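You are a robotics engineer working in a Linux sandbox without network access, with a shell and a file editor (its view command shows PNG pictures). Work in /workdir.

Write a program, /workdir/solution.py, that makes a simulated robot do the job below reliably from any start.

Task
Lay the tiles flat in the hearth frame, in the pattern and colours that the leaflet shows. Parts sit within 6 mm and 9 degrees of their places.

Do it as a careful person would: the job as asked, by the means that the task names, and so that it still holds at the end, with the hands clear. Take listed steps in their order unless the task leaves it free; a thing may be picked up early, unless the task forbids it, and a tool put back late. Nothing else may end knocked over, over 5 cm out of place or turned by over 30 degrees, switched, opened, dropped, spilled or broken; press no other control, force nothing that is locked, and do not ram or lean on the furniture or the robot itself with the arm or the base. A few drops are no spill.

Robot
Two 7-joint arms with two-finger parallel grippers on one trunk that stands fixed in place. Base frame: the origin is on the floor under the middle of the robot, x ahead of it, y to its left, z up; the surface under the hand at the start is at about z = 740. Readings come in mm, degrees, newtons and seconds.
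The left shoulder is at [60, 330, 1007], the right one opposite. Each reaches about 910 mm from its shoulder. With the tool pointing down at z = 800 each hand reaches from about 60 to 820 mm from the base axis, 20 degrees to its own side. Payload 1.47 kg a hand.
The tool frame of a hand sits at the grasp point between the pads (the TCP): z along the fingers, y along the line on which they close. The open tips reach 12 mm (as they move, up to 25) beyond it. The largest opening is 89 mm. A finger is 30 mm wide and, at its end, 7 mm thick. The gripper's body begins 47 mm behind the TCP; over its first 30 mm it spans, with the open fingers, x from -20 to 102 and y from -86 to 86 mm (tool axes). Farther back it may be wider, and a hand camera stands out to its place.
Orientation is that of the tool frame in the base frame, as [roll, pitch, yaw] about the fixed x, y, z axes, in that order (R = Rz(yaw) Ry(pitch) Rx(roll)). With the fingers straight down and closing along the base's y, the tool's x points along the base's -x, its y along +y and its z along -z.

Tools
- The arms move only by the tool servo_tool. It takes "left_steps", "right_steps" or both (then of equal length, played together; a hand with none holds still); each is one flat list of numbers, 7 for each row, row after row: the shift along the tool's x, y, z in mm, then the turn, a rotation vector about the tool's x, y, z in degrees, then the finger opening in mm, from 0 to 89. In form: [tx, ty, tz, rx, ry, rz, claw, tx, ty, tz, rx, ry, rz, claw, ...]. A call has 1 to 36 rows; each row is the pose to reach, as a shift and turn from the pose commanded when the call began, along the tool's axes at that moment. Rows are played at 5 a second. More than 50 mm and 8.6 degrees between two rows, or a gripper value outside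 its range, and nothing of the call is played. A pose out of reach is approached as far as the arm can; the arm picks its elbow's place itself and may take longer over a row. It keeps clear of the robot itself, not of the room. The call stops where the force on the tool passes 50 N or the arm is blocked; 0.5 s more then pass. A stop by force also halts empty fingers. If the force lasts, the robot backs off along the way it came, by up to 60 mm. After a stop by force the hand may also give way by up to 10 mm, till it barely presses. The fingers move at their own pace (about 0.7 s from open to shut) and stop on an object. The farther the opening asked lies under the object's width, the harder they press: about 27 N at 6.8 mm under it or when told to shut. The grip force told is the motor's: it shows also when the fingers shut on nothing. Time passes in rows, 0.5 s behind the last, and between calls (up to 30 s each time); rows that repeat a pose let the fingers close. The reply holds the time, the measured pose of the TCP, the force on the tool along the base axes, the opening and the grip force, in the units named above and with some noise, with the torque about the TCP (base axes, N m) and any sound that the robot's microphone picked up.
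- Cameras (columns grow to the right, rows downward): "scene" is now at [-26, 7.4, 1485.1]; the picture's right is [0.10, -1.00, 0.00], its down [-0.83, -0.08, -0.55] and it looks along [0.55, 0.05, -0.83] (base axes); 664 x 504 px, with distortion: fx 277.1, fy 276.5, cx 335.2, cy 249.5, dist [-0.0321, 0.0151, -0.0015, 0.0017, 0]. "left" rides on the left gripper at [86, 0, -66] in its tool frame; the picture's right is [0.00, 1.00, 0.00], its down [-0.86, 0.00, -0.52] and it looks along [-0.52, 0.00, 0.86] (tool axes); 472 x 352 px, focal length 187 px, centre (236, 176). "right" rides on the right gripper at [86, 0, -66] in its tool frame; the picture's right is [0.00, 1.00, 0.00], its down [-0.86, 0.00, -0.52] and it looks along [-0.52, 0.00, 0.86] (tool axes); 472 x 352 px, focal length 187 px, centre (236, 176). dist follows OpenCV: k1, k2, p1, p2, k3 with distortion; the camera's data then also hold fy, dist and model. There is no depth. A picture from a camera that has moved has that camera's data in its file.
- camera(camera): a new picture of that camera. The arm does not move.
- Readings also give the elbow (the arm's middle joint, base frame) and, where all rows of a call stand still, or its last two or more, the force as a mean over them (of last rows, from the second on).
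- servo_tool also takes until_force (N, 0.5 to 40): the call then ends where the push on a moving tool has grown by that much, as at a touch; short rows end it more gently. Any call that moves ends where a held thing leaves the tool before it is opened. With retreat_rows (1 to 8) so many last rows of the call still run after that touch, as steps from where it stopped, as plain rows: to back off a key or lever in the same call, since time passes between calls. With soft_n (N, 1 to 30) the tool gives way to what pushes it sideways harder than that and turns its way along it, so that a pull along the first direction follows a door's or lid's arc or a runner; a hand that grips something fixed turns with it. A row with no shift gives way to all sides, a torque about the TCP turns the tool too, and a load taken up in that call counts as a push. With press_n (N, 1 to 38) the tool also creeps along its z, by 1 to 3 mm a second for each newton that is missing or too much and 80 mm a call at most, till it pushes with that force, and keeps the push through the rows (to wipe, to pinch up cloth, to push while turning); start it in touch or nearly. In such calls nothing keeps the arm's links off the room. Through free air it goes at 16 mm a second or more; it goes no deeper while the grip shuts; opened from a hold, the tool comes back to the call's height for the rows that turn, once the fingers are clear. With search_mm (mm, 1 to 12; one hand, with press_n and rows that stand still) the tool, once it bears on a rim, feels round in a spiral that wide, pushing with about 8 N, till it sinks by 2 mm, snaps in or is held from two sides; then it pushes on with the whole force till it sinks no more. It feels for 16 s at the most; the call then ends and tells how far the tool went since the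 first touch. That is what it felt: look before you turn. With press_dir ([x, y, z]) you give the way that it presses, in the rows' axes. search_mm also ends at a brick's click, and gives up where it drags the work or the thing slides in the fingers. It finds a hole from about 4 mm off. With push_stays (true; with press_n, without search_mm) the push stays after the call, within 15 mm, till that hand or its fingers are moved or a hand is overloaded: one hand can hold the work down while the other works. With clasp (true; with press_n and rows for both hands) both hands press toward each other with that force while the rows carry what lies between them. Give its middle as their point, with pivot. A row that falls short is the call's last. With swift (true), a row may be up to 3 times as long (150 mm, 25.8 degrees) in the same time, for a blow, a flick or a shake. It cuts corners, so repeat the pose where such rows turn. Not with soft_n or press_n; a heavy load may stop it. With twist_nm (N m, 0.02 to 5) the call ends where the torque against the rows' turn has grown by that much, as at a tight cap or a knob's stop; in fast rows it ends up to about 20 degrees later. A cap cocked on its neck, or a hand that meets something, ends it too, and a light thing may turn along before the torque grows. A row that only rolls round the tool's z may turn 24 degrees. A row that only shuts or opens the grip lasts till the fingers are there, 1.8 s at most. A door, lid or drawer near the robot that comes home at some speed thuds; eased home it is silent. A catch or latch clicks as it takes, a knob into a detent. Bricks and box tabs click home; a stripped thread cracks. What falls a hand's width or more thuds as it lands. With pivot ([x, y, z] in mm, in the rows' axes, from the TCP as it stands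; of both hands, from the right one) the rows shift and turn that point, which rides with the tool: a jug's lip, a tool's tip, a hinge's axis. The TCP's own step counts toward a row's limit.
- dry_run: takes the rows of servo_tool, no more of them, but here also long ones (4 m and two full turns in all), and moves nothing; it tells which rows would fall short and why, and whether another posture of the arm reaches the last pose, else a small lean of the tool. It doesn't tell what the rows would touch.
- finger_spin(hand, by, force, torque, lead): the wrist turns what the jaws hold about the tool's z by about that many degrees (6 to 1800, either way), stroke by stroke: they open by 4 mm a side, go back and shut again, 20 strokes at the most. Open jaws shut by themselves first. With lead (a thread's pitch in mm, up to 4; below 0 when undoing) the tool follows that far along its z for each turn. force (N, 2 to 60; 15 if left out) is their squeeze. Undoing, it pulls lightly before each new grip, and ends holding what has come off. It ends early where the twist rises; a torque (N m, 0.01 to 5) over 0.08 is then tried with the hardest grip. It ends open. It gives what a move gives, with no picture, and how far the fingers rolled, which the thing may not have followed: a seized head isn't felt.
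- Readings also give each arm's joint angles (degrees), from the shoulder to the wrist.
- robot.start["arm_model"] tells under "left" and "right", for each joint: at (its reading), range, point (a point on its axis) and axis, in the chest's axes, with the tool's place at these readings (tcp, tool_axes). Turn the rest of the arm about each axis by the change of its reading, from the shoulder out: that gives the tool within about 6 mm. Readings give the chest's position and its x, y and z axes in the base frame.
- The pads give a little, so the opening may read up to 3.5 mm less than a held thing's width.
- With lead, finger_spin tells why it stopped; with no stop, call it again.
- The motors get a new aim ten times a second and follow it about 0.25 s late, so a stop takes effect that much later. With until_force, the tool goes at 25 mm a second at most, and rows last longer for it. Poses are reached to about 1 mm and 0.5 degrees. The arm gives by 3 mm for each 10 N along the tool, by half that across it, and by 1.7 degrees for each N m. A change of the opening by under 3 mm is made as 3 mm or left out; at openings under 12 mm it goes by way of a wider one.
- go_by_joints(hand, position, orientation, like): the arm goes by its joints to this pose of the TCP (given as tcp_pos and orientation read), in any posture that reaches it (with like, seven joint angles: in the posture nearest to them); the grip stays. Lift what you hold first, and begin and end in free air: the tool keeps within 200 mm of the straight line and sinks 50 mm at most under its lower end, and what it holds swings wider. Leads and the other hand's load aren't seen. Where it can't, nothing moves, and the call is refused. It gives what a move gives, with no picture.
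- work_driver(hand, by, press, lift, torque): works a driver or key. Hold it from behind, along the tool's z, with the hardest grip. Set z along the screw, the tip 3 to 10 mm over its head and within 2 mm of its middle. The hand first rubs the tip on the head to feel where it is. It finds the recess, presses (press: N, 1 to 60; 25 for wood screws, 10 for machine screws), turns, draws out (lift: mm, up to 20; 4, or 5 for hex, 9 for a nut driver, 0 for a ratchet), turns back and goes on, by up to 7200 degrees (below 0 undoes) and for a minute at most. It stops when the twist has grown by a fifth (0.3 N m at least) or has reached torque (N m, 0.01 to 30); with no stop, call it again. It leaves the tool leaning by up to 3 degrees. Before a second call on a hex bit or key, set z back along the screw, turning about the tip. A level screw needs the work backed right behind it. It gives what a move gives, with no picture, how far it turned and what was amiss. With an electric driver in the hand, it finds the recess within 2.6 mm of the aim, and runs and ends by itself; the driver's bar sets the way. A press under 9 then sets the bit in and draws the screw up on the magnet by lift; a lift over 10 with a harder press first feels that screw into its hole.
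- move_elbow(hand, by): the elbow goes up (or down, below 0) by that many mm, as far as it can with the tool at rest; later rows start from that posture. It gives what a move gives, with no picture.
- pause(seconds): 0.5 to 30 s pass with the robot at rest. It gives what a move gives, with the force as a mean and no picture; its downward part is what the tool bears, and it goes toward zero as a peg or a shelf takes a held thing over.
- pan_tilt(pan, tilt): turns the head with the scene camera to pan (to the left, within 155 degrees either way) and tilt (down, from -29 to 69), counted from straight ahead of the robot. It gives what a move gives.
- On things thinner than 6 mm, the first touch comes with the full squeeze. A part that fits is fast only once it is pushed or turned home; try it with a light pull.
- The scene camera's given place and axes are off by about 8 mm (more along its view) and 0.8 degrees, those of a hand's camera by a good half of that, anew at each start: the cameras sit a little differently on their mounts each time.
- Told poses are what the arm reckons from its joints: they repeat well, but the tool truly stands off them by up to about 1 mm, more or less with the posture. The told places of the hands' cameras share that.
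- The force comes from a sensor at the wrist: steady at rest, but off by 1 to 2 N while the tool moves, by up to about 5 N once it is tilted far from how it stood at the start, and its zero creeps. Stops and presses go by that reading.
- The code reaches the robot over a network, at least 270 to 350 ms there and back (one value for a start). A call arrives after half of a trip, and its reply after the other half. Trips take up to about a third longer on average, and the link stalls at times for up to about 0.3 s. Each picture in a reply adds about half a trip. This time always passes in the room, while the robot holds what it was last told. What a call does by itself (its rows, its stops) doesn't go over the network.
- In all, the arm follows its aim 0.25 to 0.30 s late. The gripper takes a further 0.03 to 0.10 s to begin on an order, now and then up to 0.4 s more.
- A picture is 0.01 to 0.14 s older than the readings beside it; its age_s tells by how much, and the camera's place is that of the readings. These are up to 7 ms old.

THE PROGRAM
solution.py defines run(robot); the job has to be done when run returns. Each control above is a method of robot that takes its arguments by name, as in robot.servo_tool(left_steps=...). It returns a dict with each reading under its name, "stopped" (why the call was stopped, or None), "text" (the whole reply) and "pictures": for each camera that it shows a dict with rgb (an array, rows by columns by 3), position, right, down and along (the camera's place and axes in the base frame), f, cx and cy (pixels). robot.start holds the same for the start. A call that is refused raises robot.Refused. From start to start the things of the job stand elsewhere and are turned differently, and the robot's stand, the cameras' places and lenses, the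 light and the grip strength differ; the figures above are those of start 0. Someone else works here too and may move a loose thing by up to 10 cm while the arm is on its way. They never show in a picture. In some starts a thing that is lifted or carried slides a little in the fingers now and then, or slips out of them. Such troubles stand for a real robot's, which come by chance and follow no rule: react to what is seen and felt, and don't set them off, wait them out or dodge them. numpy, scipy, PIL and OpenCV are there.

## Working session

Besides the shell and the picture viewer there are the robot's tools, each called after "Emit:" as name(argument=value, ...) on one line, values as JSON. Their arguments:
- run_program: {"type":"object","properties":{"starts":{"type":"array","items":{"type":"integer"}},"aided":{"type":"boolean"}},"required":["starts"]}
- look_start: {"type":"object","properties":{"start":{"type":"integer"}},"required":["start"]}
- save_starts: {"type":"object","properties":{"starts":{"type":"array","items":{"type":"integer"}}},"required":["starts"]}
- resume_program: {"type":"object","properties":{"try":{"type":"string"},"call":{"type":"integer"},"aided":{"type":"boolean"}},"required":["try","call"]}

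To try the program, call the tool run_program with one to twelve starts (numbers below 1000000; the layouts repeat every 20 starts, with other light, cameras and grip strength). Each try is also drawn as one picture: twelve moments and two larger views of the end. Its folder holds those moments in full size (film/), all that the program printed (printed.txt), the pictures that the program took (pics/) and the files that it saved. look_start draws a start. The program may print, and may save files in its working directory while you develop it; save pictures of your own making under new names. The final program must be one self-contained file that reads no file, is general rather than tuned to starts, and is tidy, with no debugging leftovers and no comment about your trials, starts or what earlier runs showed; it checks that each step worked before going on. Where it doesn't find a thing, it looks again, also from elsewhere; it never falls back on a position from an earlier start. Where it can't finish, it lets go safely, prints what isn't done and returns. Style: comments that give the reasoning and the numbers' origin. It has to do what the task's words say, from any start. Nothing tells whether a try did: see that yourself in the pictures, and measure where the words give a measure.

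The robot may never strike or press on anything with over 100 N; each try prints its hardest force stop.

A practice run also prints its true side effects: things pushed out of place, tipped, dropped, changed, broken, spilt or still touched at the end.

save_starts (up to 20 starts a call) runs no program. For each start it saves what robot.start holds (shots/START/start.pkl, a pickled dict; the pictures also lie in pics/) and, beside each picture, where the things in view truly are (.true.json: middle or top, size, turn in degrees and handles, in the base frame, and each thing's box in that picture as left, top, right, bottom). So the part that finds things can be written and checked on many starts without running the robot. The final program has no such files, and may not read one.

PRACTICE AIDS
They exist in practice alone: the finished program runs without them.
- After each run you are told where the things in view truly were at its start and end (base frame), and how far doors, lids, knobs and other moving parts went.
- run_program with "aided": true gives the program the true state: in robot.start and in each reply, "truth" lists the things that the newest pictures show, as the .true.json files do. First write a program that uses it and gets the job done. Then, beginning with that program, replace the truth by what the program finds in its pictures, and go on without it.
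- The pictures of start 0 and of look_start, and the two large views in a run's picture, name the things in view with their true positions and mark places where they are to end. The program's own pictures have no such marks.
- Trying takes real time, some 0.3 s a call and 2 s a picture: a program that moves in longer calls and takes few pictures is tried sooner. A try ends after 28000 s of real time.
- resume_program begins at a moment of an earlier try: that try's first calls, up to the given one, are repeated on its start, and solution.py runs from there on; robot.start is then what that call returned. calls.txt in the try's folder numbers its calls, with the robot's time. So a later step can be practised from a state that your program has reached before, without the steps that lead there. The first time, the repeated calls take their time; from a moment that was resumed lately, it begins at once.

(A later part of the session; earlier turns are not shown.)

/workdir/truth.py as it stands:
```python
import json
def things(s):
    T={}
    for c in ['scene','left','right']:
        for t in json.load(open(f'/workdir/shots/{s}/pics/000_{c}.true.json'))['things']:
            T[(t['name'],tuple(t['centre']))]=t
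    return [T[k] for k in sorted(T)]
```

View /workdir/v/a.png

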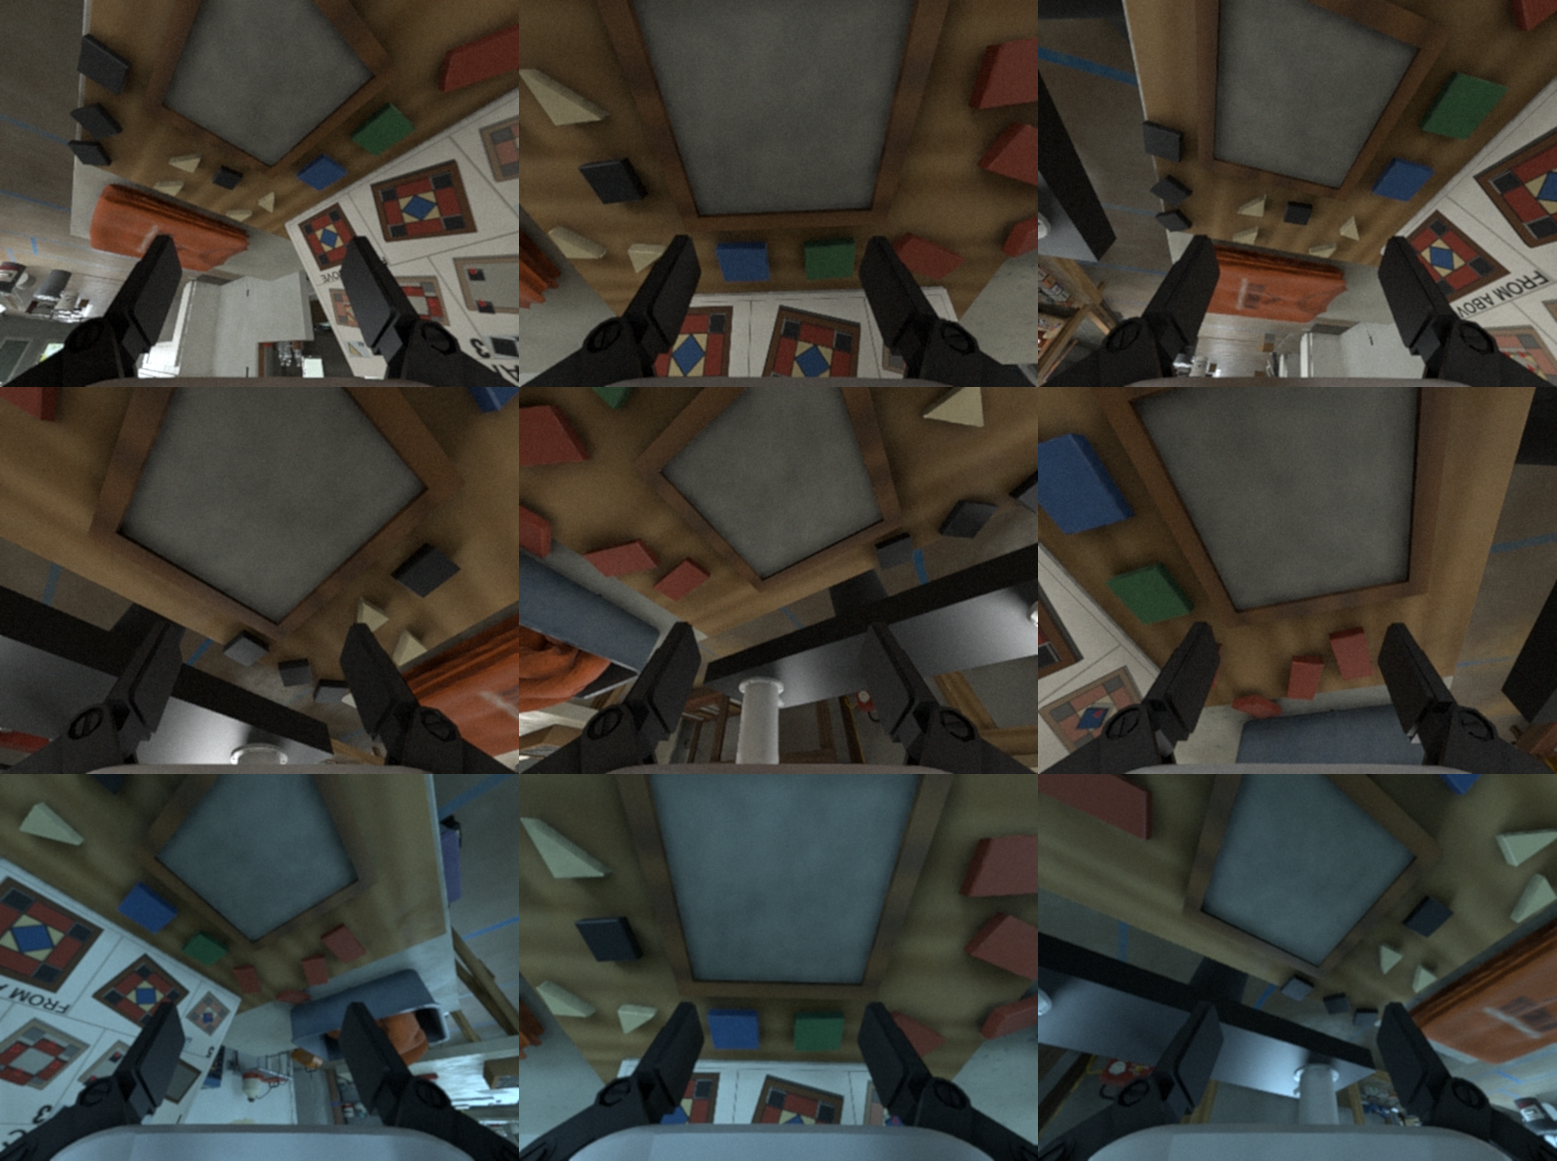

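```bash
cd /workdir; cat > t3.py <<'E'
import pickle,numpy as np,cv2
from truth import things
rows=[]
def unit(a): return np.array([np.cos(np.radians(a)),np.sin(np.radians(a))])
for s in range(19):
    d=pickle.load(open(f'shots/{s}/start.pkl','rb'));T=things(s)
    F=np.array([t for t in T if t['name']=='hearth frame'][0]['centre'][:2])
    for c in ['left','right','scene']:
        p=d['pictures'][c];im=cv2.GaussianBlur(p['rgb'].astype('f4'),(0,0),1 if c!='scene' else .6)
        def col(P):
            q=np.array(P,float)-p['position'];z=q@p['along'];u=int(round(p['f']*q@p['right']/z+p['cx']));v=int(round(p['f']*q@p['down']/z+p['cy']))
            ang=np.degrees(np.arccos(-q[2]/np.linalg.norm(q)))
            if not(0<=u<im.shape[1] and 0<=v<im.shape[0]) or ang>55: return None
            if c!='scene' and not (v<195 or (abs(u-236)<55 and v<290)): return None
            return im[v,u]
        W=[col([*(F+[x,y]),752]) for x in range(-140,200,15) for y in range(-250,251,15) if max(abs(x),abs(y))>115];W=np.array([w for w in W if w is not None])
        if len(W)<50: continue
        w=np.median(W,0)
        def add(n,v):
            if v is not None: l=np.log(v+1)-np.log(w+1); rows.append((n,c,s,l[0]-l[1],l[2]-l[1],l.mean()))
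        if c!='scene': print(s,c,w.round(),end=' | ')
        for v in W[::10]: add('wood',v)
        for k in range(8): add('floor',col([*(F+unit(45*k)*50),765]))
        for k in range(4): add('rail',col([*(F+unit(90*k)*90.5),771]))
        for x in(-100,0,100): add('table',col([*(F+[x,300]),740]))
        for t in T:
            if 'tile' in t['name']:
                xy=np.array(t['centre'][:2])+(unit(t['yaw']+45)*10 if 'tri' in t['name'] else 0); add(t['name'],col([*xy,765]))
print()
for n in sorted({r[0] for r in rows}):
  for cs in (('left','right'),('scene',)):
    a=np.array([r[3:] for r in rows if r[0]==n and r[1] in cs])
    print(f'{n:14s}{cs[0]:6s}{len(a):5d}',*[np.percentile(a[:,k],[3,15,50,85,97]).round(2) for k in range(3)])
im=np.full((900,1500,3),255,'u1')
C={'wood':(40,140,200),'floor':(150,150,150),'rail':(20,60,110),'table':(255,200,200),'square tile':(0,0,0),'oblong tile':(0,0,255),'triangle tile':(0,220,220),'centre tile':(255,0,0),'spare tile':(0,180,0)}
for r in rows:
    if r[1]=='scene': continue
    cv2.circle(im,(int(400+r[3]*350),int(750-r[4]*400)),2,C[r[0]],-1); cv2.circle(im,(int(1150+r[5]*300),int(750-r[4]*400)),2,C[r[0]],-1)
cv2.imwrite('v/a.png',im)
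E
python3 t3.py
```

```text
0 left [52. 51. 40.] | 0 right [81. 63. 41.] | 1 left [81. 59. 33.] | 1 right [71. 50. 29.] | 2 left [82. 61. 37.] | 2 right [72. 59. 37.] | 3 left [103.  76.  51.] | 3 right [94. 68. 43.] | 4 left [91. 62. 36.] | 4 right [89. 67. 42.] | 5 left [135.  90.  50.] | 5 right [138. 100.  58.] | 6 left [110.  76.  48.] | 6 right [112.  89.  59.] | 7 left [103.  75.  50.] | 7 right [68. 52. 35.] | 8 left [91. 69. 46.] | 8 right [80. 67. 47.] | 9 left [107.  79.  50.] | 9 right [88. 65. 40.] | 10 left [104.  81.  55.] | 10 right [81. 65. 45.] | 11 left [79. 57. 37.] | 11 right [75. 56. 34.] | 12 left [87. 57. 33.] | 12 right [75. 49. 26.] | 13 left [109.  79.  52.] | 13 right [124.  95.  64.] | 14 left [97. 67. 41.] | 14 right [84. 60. 37.] | 15 left [95. 68. 39.] | 15 right [95. 71. 42.] | 16 left [93. 71. 47.] | 16 right [93. 74. 50.] | 17 left [85. 58. 36.] | 17 right [82. 57. 37.] | 18 left [91. 71. 52.] | 18 right [113.  88.  60.] | 
centre tile   left     21 [-0.73 -0.69 -0.65 -0.56 -0.52] [0.7  0.74 0.77 0.79 0.81] [-0.18 -0.16 -0.06  0.02  0.05]
centre tile   scene    19 [-0.7  -0.69 -0.65 -0.63 -0.6 ] [0.75 0.77 0.8  0.81 0.85] [-0.18 -0.15 -0.1  -0.03  0.03]
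floor         left    289 [-0.32 -0.29 -0.26 -0.23 -0.2 ] [0.28 0.3  0.32 0.35 0.36] [0.17 0.27 0.35 0.44 0.5 ]
floor         scene   152 [-0.3  -0.29 -0.28 -0.26 -0.25] [0.3  0.31 0.33 0.35 0.38] [0.18 0.27 0.35 0.42 0.48]
oblong tile   left     79 [0.25 0.31 0.41 0.47 0.49] [0.06 0.08 0.13 0.21 0.24] [-0.27 -0.2  -0.09  0.09  0.17]
oblong tile   scene    76 [0.38 0.4  0.44 0.47 0.51] [0.06 0.08 0.1  0.14 0.17] [-0.43 -0.26 -0.15 -0.04  0.02]
rail          left    138 [-0.13 -0.03  0.03  0.06  0.1 ] [-0.12 -0.06  0.03  0.18  0.27] [-0.46 -0.33 -0.18  0.06  0.25]
rail          scene    76 [-0.22 -0.12  0.01  0.06  0.08] [-0.16 -0.07  0.02  0.18  0.29] [-0.79 -0.41 -0.23 -0.09  0.07]
spare tile    left     16 [-0.76 -0.74 -0.71 -0.63 -0.59] [-0.02 -0.01  0.01  0.04  0.05] [-0.2  -0.16 -0.06 -0.01  0.04]
spare tile    scene    11 [-0.72 -0.71 -0.7  -0.69 -0.69] [0.01 0.02 0.03 0.05 0.06] [-0.14 -0.13 -0.09 -0.04  0.01]
square tile   left    144 [-0.33 -0.29 -0.25 -0.21 -0.18] [0.31 0.34 0.37 0.39 0.41] [-0.97 -0.85 -0.71 -0.48 -0.24]
square tile   scene    76 [-0.31 -0.29 -0.27 -0.19 -0.12] [0.13 0.28 0.37 0.42 0.45] [-1.03 -0.9  -0.76 -0.63 -0.57]
table         left     56 [-0.32 -0.3  -0.26  0.28  0.46] [0.08 0.19 0.28 0.32 0.34] [-0.54 -0.22  0.13  0.56  0.69]
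table         scene    57 [-0.3  -0.29 -0.27  0.37  0.49] [0.05 0.14 0.3  0.33 0.35] [-0.47 -0.27  0.09  0.61  0.71]
triangle tile left    121 [-0.24 -0.22 -0.18 -0.15 -0.12] [0.07 0.1  0.14 0.17 0.19] [0.15 0.45 0.56 0.66 0.71]
triangle tile scene    76 [-0.23 -0.21 -0.19 -0.08 -0.03] [-0.09 -0.02  0.14  0.17  0.2 ] [-0.23 -0.01  0.45  0.62  0.7 ]
wood          left   1495 [-0.61 -0.14 -0.03  0.03  0.39] [-0.09 -0.06 -0.01  0.14  0.41] [-0.79 -0.29 -0.01  0.18  0.34]
wood          scene  1007 [-0.63 -0.11 -0.04  0.01  0.42] [-0.1  -0.05 -0.01  0.1   0.42] [-0.77 -0.27 -0.02  0.18  0.36]
```

View /workdir/v/a.png

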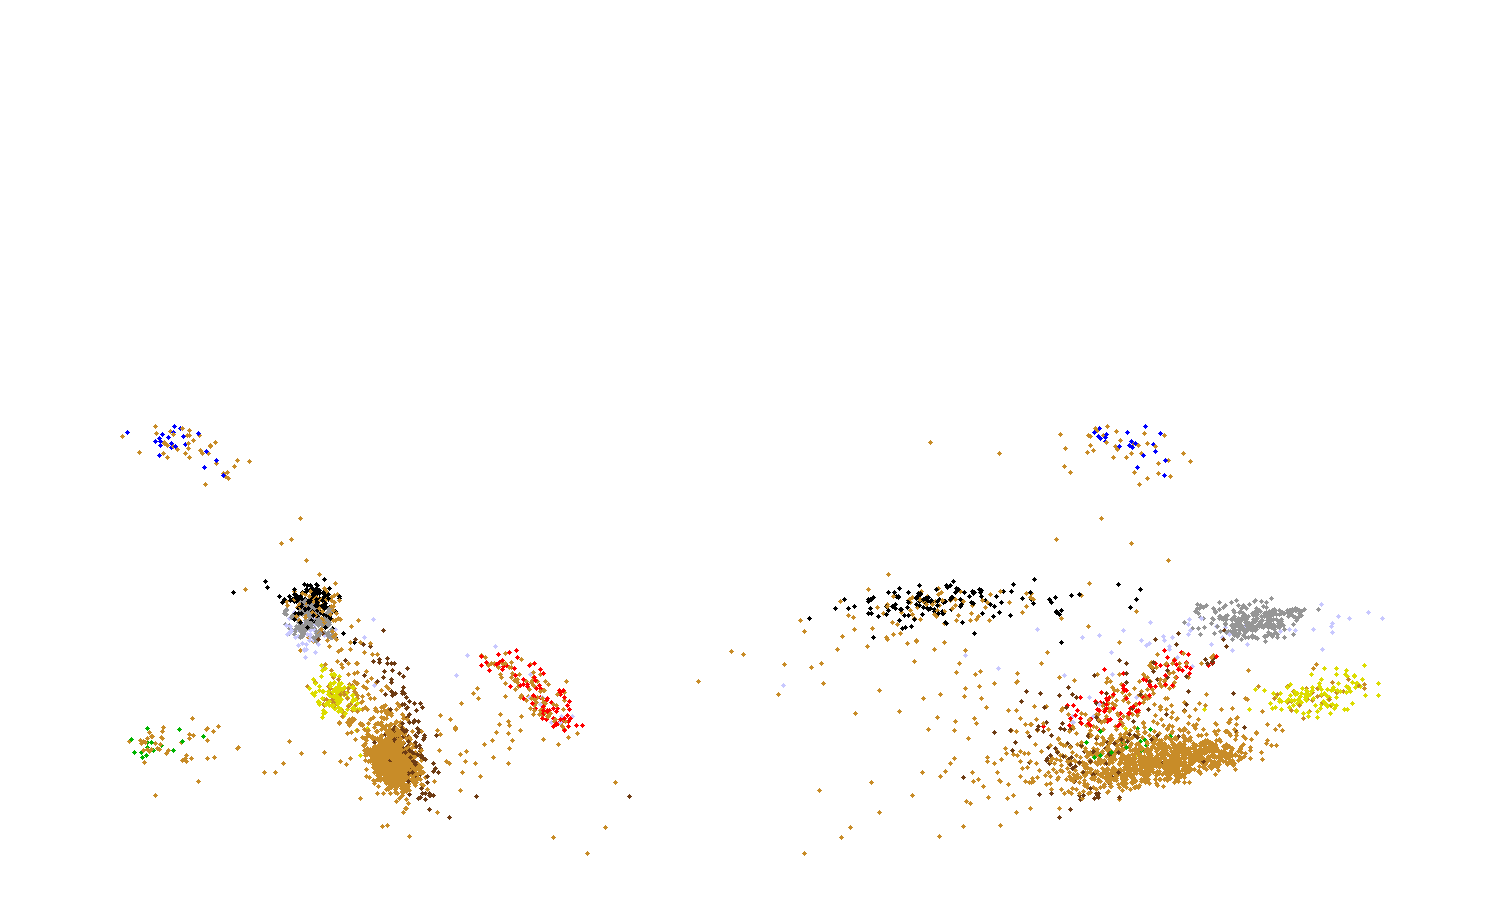

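```bash
cd /workdir && ls -la && cat aided1.py && cat t2.py && cat t3.py && cat truth.py && cat mont.py
```

```text
total 64
drwxr-xr-x  7 agent agent 4096 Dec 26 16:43 .
drwxr-xr-x 22 root  root  4096 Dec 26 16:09 ..
-rw-r--r--  1 agent agent 6394 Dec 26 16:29 aided1.py
-rw-r--r--  1 agent agent  510 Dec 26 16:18 mont.py
drwxr-xr-x  2 agent agent 4096 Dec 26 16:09 pics
drwxr-xr-x 13 agent agent 4096 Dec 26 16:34 runs
drwxr-xr-x 22 agent agent 4096 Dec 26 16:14 shots
-rw-r--r--  1 agent agent 4676 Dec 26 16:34 solution.py
drwxr-xr-x  3 agent agent 4096 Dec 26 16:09 start0
-rw-r--r--  1 agent agent 1080 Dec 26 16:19 t1.py
-rw-r--r--  1 agent agent 2767 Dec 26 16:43 t2.py
-rw-r--r--  1 agent agent 2411 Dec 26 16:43 t3.py
-rw-r--r--  1 agent agent  250 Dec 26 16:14 truth.py
drwxr-xr-x  3 agent agent 4096 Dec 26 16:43 v
import numpy as np, pickle, time
from scipy.spatial.transform import Rotation as Rot

def wrap(a, m=360): return (a+m/2)%m-m/2
def down(yaw, lean=0):
    return (Rot.from_euler('z', yaw, degrees=True)*Rot.from_euler('x',180,degrees=True)*Rot.from_euler('y',lean,degrees=True)).as_matrix()
def tip(gap): return 12.2+np.sqrt(55**2-(gap/2-9)**2)-42
def unit(a): return np.array([np.cos(np.radians(a)),np.sin(np.radians(a))])
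LOG=[]
class Arm:
    def __init__(s, robot, side):
        s.robot=robot; s.side=side; s.sg=1 if side=='left' else -1; s.take(robot.start); s.p=s.mp.copy(); s.R=s.mR.copy(); s.gap=89
        s.sh=np.array([60,330*s.sg])
    def az(s,p): return np.degrees(np.arctan2(p[1]-s.sh[1],p[0]-s.sh[0]))
    def take(s,r):
        s.r=r; s.mp=np.array(r[s.side+'_tcp_pos'],float); s.mR=Rot.from_euler('xyz',r[s.side+'_orientation'],degrees=True).as_matrix()
    def yaw(s):
        y=np.degrees(np.arctan2(s.R[1,1],s.R[0,1]))+90
        ref=s.az(s.p)+s.sg*s.r[s.side+'_joint angles'][6]
        return ref+wrap(y-ref)
    def move(s,p,yaw=None,gap=None,lean=0,step=35,hold=1,**kw):
        y0=s.yaw(); p=np.array(p,float)
        y1=y0 if yaw is None else s.az(p)+wrap(yaw-s.az(p)); gap=s.gap if gap is None else gap
        l0=np.degrees(np.arcsin(s.R[2,0]))
        n=int(max(1,np.ceil(np.linalg.norm(p-s.p)/step),np.ceil(np.hypot(y1-y0,lean-l0)/8)))
        P=[(s.p+(p-s.p)*i/n,down(y0+(y1-y0)*i/n,l0+(lean-l0)*i/n)) for i in list(range(1,n+1))+[n]*hold]
        while P:
            part,P=P[:20],P[20:]
            rows=[]
            for q,R in part: rows+=list(s.R.T@(q-s.p))+list(Rot.from_matrix(s.R.T@R).as_rotvec(degrees=True))+[gap]
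            r=s.robot.servo_tool(**{s.side+'_steps':[float(x) for x in rows]},**kw)
            s.take(r); s.gap=gap; s.p,s.R=part[-1]
            off=np.linalg.norm(s.mp-s.p)
            if r['stopped'] or off>2.5:
                s.p=s.mp.copy(); s.R=s.mR.copy(); 
                if not r['stopped']: print('SHORT',r['text'])
                break
        print('move',s.side,np.round(p,1),round(y1,1),'->',s.mp,r[s.side+'_orientation'],'F',r[s.side+'_wrist_force'],'gap',r[s.side+'_finger_gap'],r[s.side+'_gripper_force'],'q',r[s.side+'_joint angles'],(r['stopped'] or '')[:70],r['time'],[k for k in r if 'sound' in k or 'hear' in k])
        return r
    def park(s):
        s.move([*s.p[:2],max(s.p[2],960)])
        s.move([330,430*s.sg,1000],s.az([330,430*s.sg])-90*s.sg)

def run(robot):
    try: job(robot)
    finally: pickle.dump(LOG,open('log.pkl','wb'))

def job(robot):
    def snap(c,tag):
        r=robot.camera(camera=c); LOG.append((tag,r)); return r
    L=Arm(robot,'left'); R=Arm(robot,'right')
    for A in (R,L):
        p=[330,430*A.sg,1020]; az=A.az(p); yaw=az-90*A.sg
        r=robot.go_by_joints(hand=A.side,position=p,orientation=[180,0,yaw],like=[-20,-30,0,130,0,70,-90])
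        A.take(r); A.p=A.mp.copy(); A.R=A.mR.copy()
    T=snap('scene','scene')['truth']; T=T+[t for t in robot.start['truth'] if t['centre'] not in [u['centre'] for u in T]]
    F=np.array([t for t in T if t['name']=='hearth frame'][0]['centre'][:2])
    for A in (R,L):
        az=A.az(F)
        for phi,z,rad,lean in [(-90,960,0,20),(-140,860,50,0),(-70,930,20,10),(0,860,50,0),(70,930,20,10),(140,860,50,0)]:
            yaw=az+phi*A.sg
            A.move([*(F-unit(yaw)*rad),z],yaw,lean=-lean,hold=2); snap(A.side,f'cal {A.side}')
        A.move([*F,830],az-90*A.sg,gap=0); A.move([*F,800]); snap(A.side,'closed')
        A.move([*F,770],step=2,hold=0,until_force=3); A.move([*F,830],gap=89)
        floor=None
        if A is R: A.park()
    active=L
    slots=[('square tile',np.array([x,y])*61.5,0) for x in(1,-1) for y in(1,-1)]+[('oblong tile',unit(a)*61.5,a+90) for a in(0,90,180,270)]+[('triangle tile',unit(a)*43.3,a+90) for a in (45,135,225,315)]+[('centre tile',np.zeros(2),45)]
    T=[t for t in T if 'tile' in t['name']]
    for name,off,syaw in slots:
        t=[t for t in T if t['name']==name]
        if not t: continue
        t=t[0]; T.remove(t); S=F+off
        c=np.array(t['centre'][:2]); yaw=t['yaw']; w={'s':39,'o':39,'t':26.6,'c':56}[name[0]]
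        if name[0]=='t': c=c+unit(yaw+45)*13.3; yaw+=135
        if t['tilt']: print('tilted, skip'); 
        A=min((L,R),key=lambda A:max(np.linalg.norm(c-A.sh),np.linalg.norm(S-A.sh))+(0 if A is active else 40))
        if A is not active: active.park(); active=A; A.move([*F,960],A.az(F)-90*A.sg)
        per=90 if name[0] in 'sc' else 180
        opts=[(yaw+a,syaw+a+b) for a in range(0,360,per) for b in range(0,360,360 if name[0]=='t' else per)]
        def cost(o):
            a=wrap(o[0]-A.az(c));b=wrap(o[1]-A.az(S))
            return 10*max(0,abs(a)-150)+10*max(0,abs(b)-150)+abs(a-b)*.2+abs(wrap(o[0]-(180+60*A.sg)))+1000*(c[0]>F[0]+100 and unit(o[0])[0]>.3)+1000*(c[1]>F[1]+200 and unit(o[0])[1]>.3)
        py,sy=min(opts,key=cost)
        print('=====',name,t,A.side,py,sy)
        A.move([*F,860],py,gap=89)
        A.move([*(c-unit(py)*30),850],py,hold=2); snap(A.side,'far '+name)
        A.move([*c,805],py,gap=w+12,hold=3); snap(A.side,'near '+name)
        z=765-6+tip(w)
        if t['tilt']: z=753.5+tip(w)
        A.move([*c,z],step=5,until_force=6)
        A.move([*c,z],gap=0,hold=2); snap(A.side,'grip '+name)
        A.move([*c,830],hold=2); snap(A.side,'lift '+name)
        if t['tilt']:
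            q=F+[-150,100]
            A.move([*q,830]); A.move([*q,z+12]);A.move([*q,z-3],step=2,until_force=3); snap(A.side,'setdown'); A.move(A.p,gap=w+14,hold=2); A.move([*q,830],gap=89,hold=2)
            r=snap(A.side,'after setdown'); 
            t=min([u for u in r['truth'] if u['name']==name],key=lambda u:np.linalg.norm(u['centre'][:2]-q)); print(t); T.insert(0,t); slots.insert([i for i,s_ in enumerate(slots) if s_[1] is off][0]+1,(name,off.copy(),syaw)); continue
        A.move([*F,830]); A.move([*S,830],sy,hold=2); snap(A.side,'over '+name)
        z=771+tip(w)
        A.move([*S,z+7+4],hold=2); snap(A.side,'hover '+name)
        A.move([*S,z+1],step=2,until_force=4); snap(A.side,'in '+name)
        A.move(A.p,gap=w+8,hold=2)
        A.move([*S,840],gap=89,hold=2); r=snap(A.side,'placed '+name)
        print('   slot',S,syaw,min([u for u in r['truth'] if u['name']==name],key=lambda u:np.linalg.norm(u['centre'][:2]-S),default=None))
    A.move([*F,900],hold=2); snap(A.side,'final')
    A.park(); snap('scene','end')
import pickle,numpy as np,cv2
from scipy.spatial.transform import Rotation as Rot
from scipy.optimize import least_squares
from scipy.ndimage import map_coordinates
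log=pickle.load(open('runs/005_start0/log.pkl','rb'))
def cam(p,m):
    M=np.array([p['right'],p['down'],p['along']]);C=p['position']+M.T@m[:3]
    return C,Rot.from_rotvec(m[3:6],degrees=True).as_matrix().T@M
def proj(p,m,P):
    C,M=cam(p,m);q=(P-C)@M.T;f=p['f']*(1+m[6]); x=q[...,:2]/q[...,2:]; x=x*(1+m[7]*(x**2).sum(-1,keepdims=True))
    return x*f+[p['cx']-.5,p['cy']-.5]
def pts(x,side,s,kind):
    a=np.radians(x[2]+90*side);n=np.stack([np.cos(a),np.sin(a)],-1);t=np.stack([-np.sin(a),np.cos(a)],-1)
    xy=x[:2]+n*x[3]+t*s[:,None]
    return np.c_[xy,np.where(kind==0,771,765)],np.c_[t,0*a],np.c_[n,0*a]
for hand in ['left','right']:
    V=[r['pictures'][hand] for t,r in log if t=='cal '+hand]
    x=np.r_[490,-10,0,83,np.zeros(8)]
    for rng in [14,8,4,3,3]:
        obs=[]
        for p in V:
            side=np.repeat(np.arange(4),16);s=np.tile(np.linspace(-72,72,16),4);kind=np.zeros(64,int)
            P,T,N=pts(x,side,s,kind);C,M=cam(p,x[4:])
            facing=((C-P)*N).sum(1)<0
            u=proj(p,x[4:],P);t=proj(p,x[4:],P+T)-u;t/=np.linalg.norm(t,axis=1)[:,None];n=t[:,::-1]*[1,-1];n*=np.sign(((proj(p,x[4:],P+N)-u)*n).sum(1))[:,None]
            o=np.arange(-rng-1,rng+1.01,.25)
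            q=u[:,None,None]+n[:,None,None]*o[None,:,None,None]+t[:,None,None]*np.arange(-3,4)[None,None,:,None]
            im=cv2.GaussianBlur(p['rgb'].astype('f4'),(0,0),.6)
            pr=np.stack([map_coordinates(im[...,c],[q[...,1],q[...,0]],order=1) for c in range(3)],-1).mean(2)
            g=pr[:,4:]-pr[:,:-4];oo=o[2:-2]
            mean=pr.mean(1);w=(g[...,0]/mean[:,None,0]-g[...,2]/mean[:,None,2])
            if rng<5: w=np.where(facing[:,None],g.sum(-1)/mean.sum(-1)[:,None],w)
            k=w.argmax(1); 
            ok=(u[:,0]>6)&(u[:,0]<466)&(u[:,1]>6)&((u[:,1]<200)|((abs(u[:,0]-236)<55)&(u[:,1]<300)))&(k>0)&(k<len(oo)-1)&(w.max(1)>.03)
            obs.append((p,side[ok],s[ok],kind[ok],(u+n*oo[k][:,None])[ok],n[ok],facing[ok]))
        def res(x):
            return np.concatenate([((proj(p,x[4:],pts(x,si,s,k)[0])-u)*n).sum(1) for p,si,s,k,u,n,f in obs]+[x[4:]/[8,8,8,1,1,1,.01,.01]*.3])
        sol=least_squares(res,x,loss='soft_l1',f_scale=.4,x_scale=[1,1,1,1,1,1,1,.2,.2,.2,.01,.01]);x=sol.x
        print(hand,rng,x.round(3),len(sol.fun),np.median(abs(sol.fun)).round(3),np.sqrt(np.mean(sol.fun**2)).round(3))
    for p,si,s,k,u,n,f in obs:
        r=((proj(p,x[4:],pts(x,si,s,k)[0])-u)*n).sum(1)
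        print('   ',[(int((si==j).sum()),bool(f[si==j].any()),float(np.median(r[si==j]).round(2))) for j in range(4) if (si==j).any()])
    np.save(f'v/m_{hand}.npy',x)
import pickle,numpy as np,cv2
from truth import things
rows=[]
def unit(a): return np.array([np.cos(np.radians(a)),np.sin(np.radians(a))])
for s in range(19):
    d=pickle.load(open(f'shots/{s}/start.pkl','rb'));T=things(s)
    F=np.array([t for t in T if t['name']=='hearth frame'][0]['centre'][:2])
    for c in ['left','right','scene']:
        p=d['pictures'][c];im=cv2.GaussianBlur(p['rgb'].astype('f4'),(0,0),1 if c!='scene' else .6)
        def col(P):
            q=np.array(P,float)-p['position'];z=q@p['along'];u=int(round(p['f']*q@p['right']/z+p['cx']));v=int(round(p['f']*q@p['down']/z+p['cy']))
            ang=np.degrees(np.arccos(-q[2]/np.linalg.norm(q)))
            if not(0<=u<im.shape[1] and 0<=v<im.shape[0]) or ang>55: return None
            if c!='scene' and not (v<195 or (abs(u-236)<55 and v<290)): return None
            return im[v,u]
        W=[col([*(F+[x,y]),752]) for x in range(-140,200,15) for y in range(-250,251,15) if max(abs(x),abs(y))>115];W=np.array([w for w in W if w is not None])
        if len(W)<50: continue
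        w=np.median(W,0)
        def add(n,v):
            if v is not None: l=np.log(v+1)-np.log(w+1); rows.append((n,c,s,l[0]-l[1],l[2]-l[1],l.mean()))
        if c!='scene': print(s,c,w.round(),end=' | ')
        for v in W[::10]: add('wood',v)
        for k in range(8): add('floor',col([*(F+unit(45*k)*50),765]))
        for k in range(4): add('rail',col([*(F+unit(90*k)*90.5),771]))
        for x in(-100,0,100): add('table',col([*(F+[x,300]),740]))
        for t in T:
            if 'tile' in t['name']:
                xy=np.array(t['centre'][:2])+(unit(t['yaw']+45)*10 if 'tri' in t['name'] else 0); add(t['name'],col([*xy,765]))
print()
for n in sorted({r[0] for r in rows}):
  for cs in (('left','right'),('scene',)):
    a=np.array([r[3:] for r in rows if r[0]==n and r[1] in cs])
    print(f'{n:14s}{cs[0]:6s}{len(a):5d}',*[np.percentile(a[:,k],[3,15,50,85,97]).round(2) for k in range(3)])
im=np.full((900,1500,3),255,'u1')
C={'wood':(40,140,200),'floor':(150,150,150),'rail':(20,60,110),'table':(255,200,200),'square tile':(0,0,0),'oblong tile':(0,0,255),'triangle tile':(0,220,220),'centre tile':(255,0,0),'spare tile':(0,180,0)}
for r in rows:
    if r[1]=='scene': continue
    cv2.circle(im,(int(400+r[3]*350),int(750-r[4]*400)),2,C[r[0]],-1); cv2.circle(im,(int(1150+r[5]*300),int(750-r[4]*400)),2,C[r[0]],-1)
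cv2.imwrite('v/a.png',im)
import json
def things(s):
    T={}
    for c in ['scene','left','right']:
        for t in json.load(open(f'/workdir/shots/{s}/pics/000_{c}.true.json'))['things']:
            T[(t['name'],tuple(t['centre']))]=t
    return [T[k] for k in sorted(T)]
import sys
from PIL import Image
def mont(files,out,cols=3,scale=1.0):
    ims=[Image.open(f).convert('RGB') for f in files]
    w=int(max(i.width for i in ims)*scale);h=int(max(i.height for i in ims)*scale)
    W=Image.new('RGB',(w*cols,h*((len(ims)+cols-1)//cols)))
    for k,i in enumerate(ims): W.paste(i.resize((int(i.width*scale),int(i.height*scale)),Image.LANCZOS),((k%cols)*w,(k//cols)*h))
    W.save(out)
if __name__=='__main__':
    mont(sys.argv[4:],sys.argv[1],int(sys.argv[2]),float(sys.argv[3]))
```

View /workdir/start0/pics/000_scene.png

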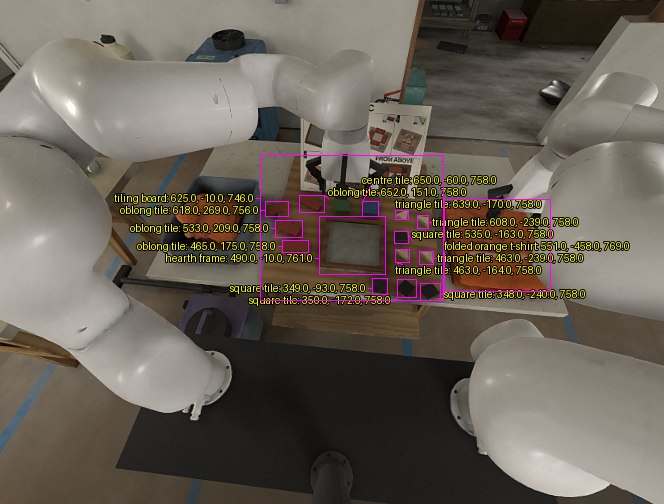

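```bash
cd /workdir && python3 -c "
import pickle
log=pickle.load(open('runs/005_start0/log.pkl','rb'))
for i,(t,r) in enumerate(log): print(i,t,end=' | ')
print()
print(log[1][1].keys()); print({k:v for k,v in log[1][1]['pictures']['right'].items() if k!='rgb'})
log=pickle.load(open('runs/003_start0/log.pkl','rb'))
for i,(t,r) in enumerate(log): print(i,t,end=' | ')
"; ls v/l5 | head -3; ls runs; python3 mont.py v/a.png 3 1.0 v/l5/0.png v/l5/1.png v/l5/2.png v/l5/15.png v/l5/16.png v/l5/17.png v/l5/19.png v/l5/20.png v/l5/22.png
```

```text
0 scene | 1 cal right | 2 cal right | 3 cal right | 4 cal right | 5 cal right | 6 cal right | 7 closed | 8 cal left | 9 cal left | 10 cal left | 11 cal left | 12 cal left | 13 cal left | 14 closed | 15 far square tile | 16 near square tile | 17 grip square tile | 18 lift square tile | 19 over square tile | 20 hover square tile | 21 in square tile | 22 placed square tile | 23 far square tile | 24 near square tile | 25 grip square tile | 26 lift square tile | 27 over square tile | 28 hover square tile | 29 in square tile | 30 placed square tile | 31 far square tile | 32 near square tile | 33 grip square tile | 34 lift square tile | 35 over square tile | 36 hover square tile | 37 in square tile | 38 placed square tile | 39 far square tile | 40 near square tile | 41 grip square tile | 42 lift square tile | 43 over square tile | 44 hover square tile | 45 in square tile | 46 placed square tile | 47 far oblong tile | 48 near oblong tile | 49 grip oblong tile | 50 lift oblong tile | 51 over oblong tile | 52 hover oblong tile | 53 in oblong tile | 54 placed oblong tile | 55 far oblong tile | 56 near oblong tile | 57 grip oblong tile | 58 lift oblong tile | 59 over oblong tile | 60 hover oblong tile | 61 in oblong tile | 62 placed oblong tile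 | 63 far oblong tile | 64 near oblong tile | 65 grip oblong tile | 66 lift oblong tile | 67 setdown | 68 after setdown | 69 far oblong tile | 70 near oblong tile | 71 grip oblong tile | 72 lift oblong tile | 73 over oblong tile | 74 hover oblong tile | 75 in oblong tile | 76 placed oblong tile | 77 far oblong tile | 78 near oblong tile | 79 grip oblong tile | 80 lift oblong tile | 81 over oblong tile | 82 hover oblong tile | 83 in oblong tile | 84 placed oblong tile | 85 far triangle tile | 86 near triangle tile | 87 grip triangle tile | 88 lift triangle tile | 89 over triangle tile | 90 hover triangle tile | 91 in triangle tile | 92 placed triangle tile | 93 far triangle tile | 94 near triangle tile | 95 grip triangle tile | 96 lift triangle tile | 97 over triangle tile | 98 hover triangle tile | 99 in triangle tile | 100 placed triangle tile | 101 far triangle tile | 102 near triangle tile | 103 grip triangle tile | 104 lift triangle tile | 105 over triangle tile | 106 hover triangle tile | 107 in triangle tile | 108 placed triangle tile | 109 far triangle tile | 110 near triangle tile | 111 grip triangle tile | 112 lift triangle tile | 113 over triangle tile | 114 hover triangle tile | 115 in triangle tile | 116 placed triangle tile | 117 far centre tile | 118 near centre tile | 119 grip centre tile | 120 lift centre tile | 121 over centre tile | 122 hover centre tile | 123 in centre tile | 124 placed centre tile | 125 final | 126 end | 
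dict_keys(['stopped', 'text', 'taken', 'truth', 'pictures'])
{'position': array([429.2,  73.8, 991.8]), 'right': array([ 0.8017,  0.5977, -0.0055]), 'down': array([ 0.3785, -0.5005,  0.7786]), 'along': array([ 0.4626, -0.6264, -0.6275]), 'f': 186.6, 'cx': 236.0, 'cy': 176.0, 'age_s': 0.051}
0 scene | 1 over | 2 leaf1 | 3 leaf2 | 4 leaf3 | 5 leaf4 | 6 cal180_880 | 7 cal180_830 | 8 cal225_860 | 9 cal270_880 | 10 cal270_830 | 11 cal315_860 | 12 cal360_880 | 13 cal405_860 | 14 cal450_860 | 15 cal360_860 | 16 cal270_860 | 17 cal180_860 | 18 gap0 | 19 gap39 | 20 gap56 | 21 bin | 0.png
1.png
10.png
002_start4
003_start0
004_start0
005_start0
006_start0
006_start2
006_start20
006_start4
007_start0
007_start1
007_start2
```

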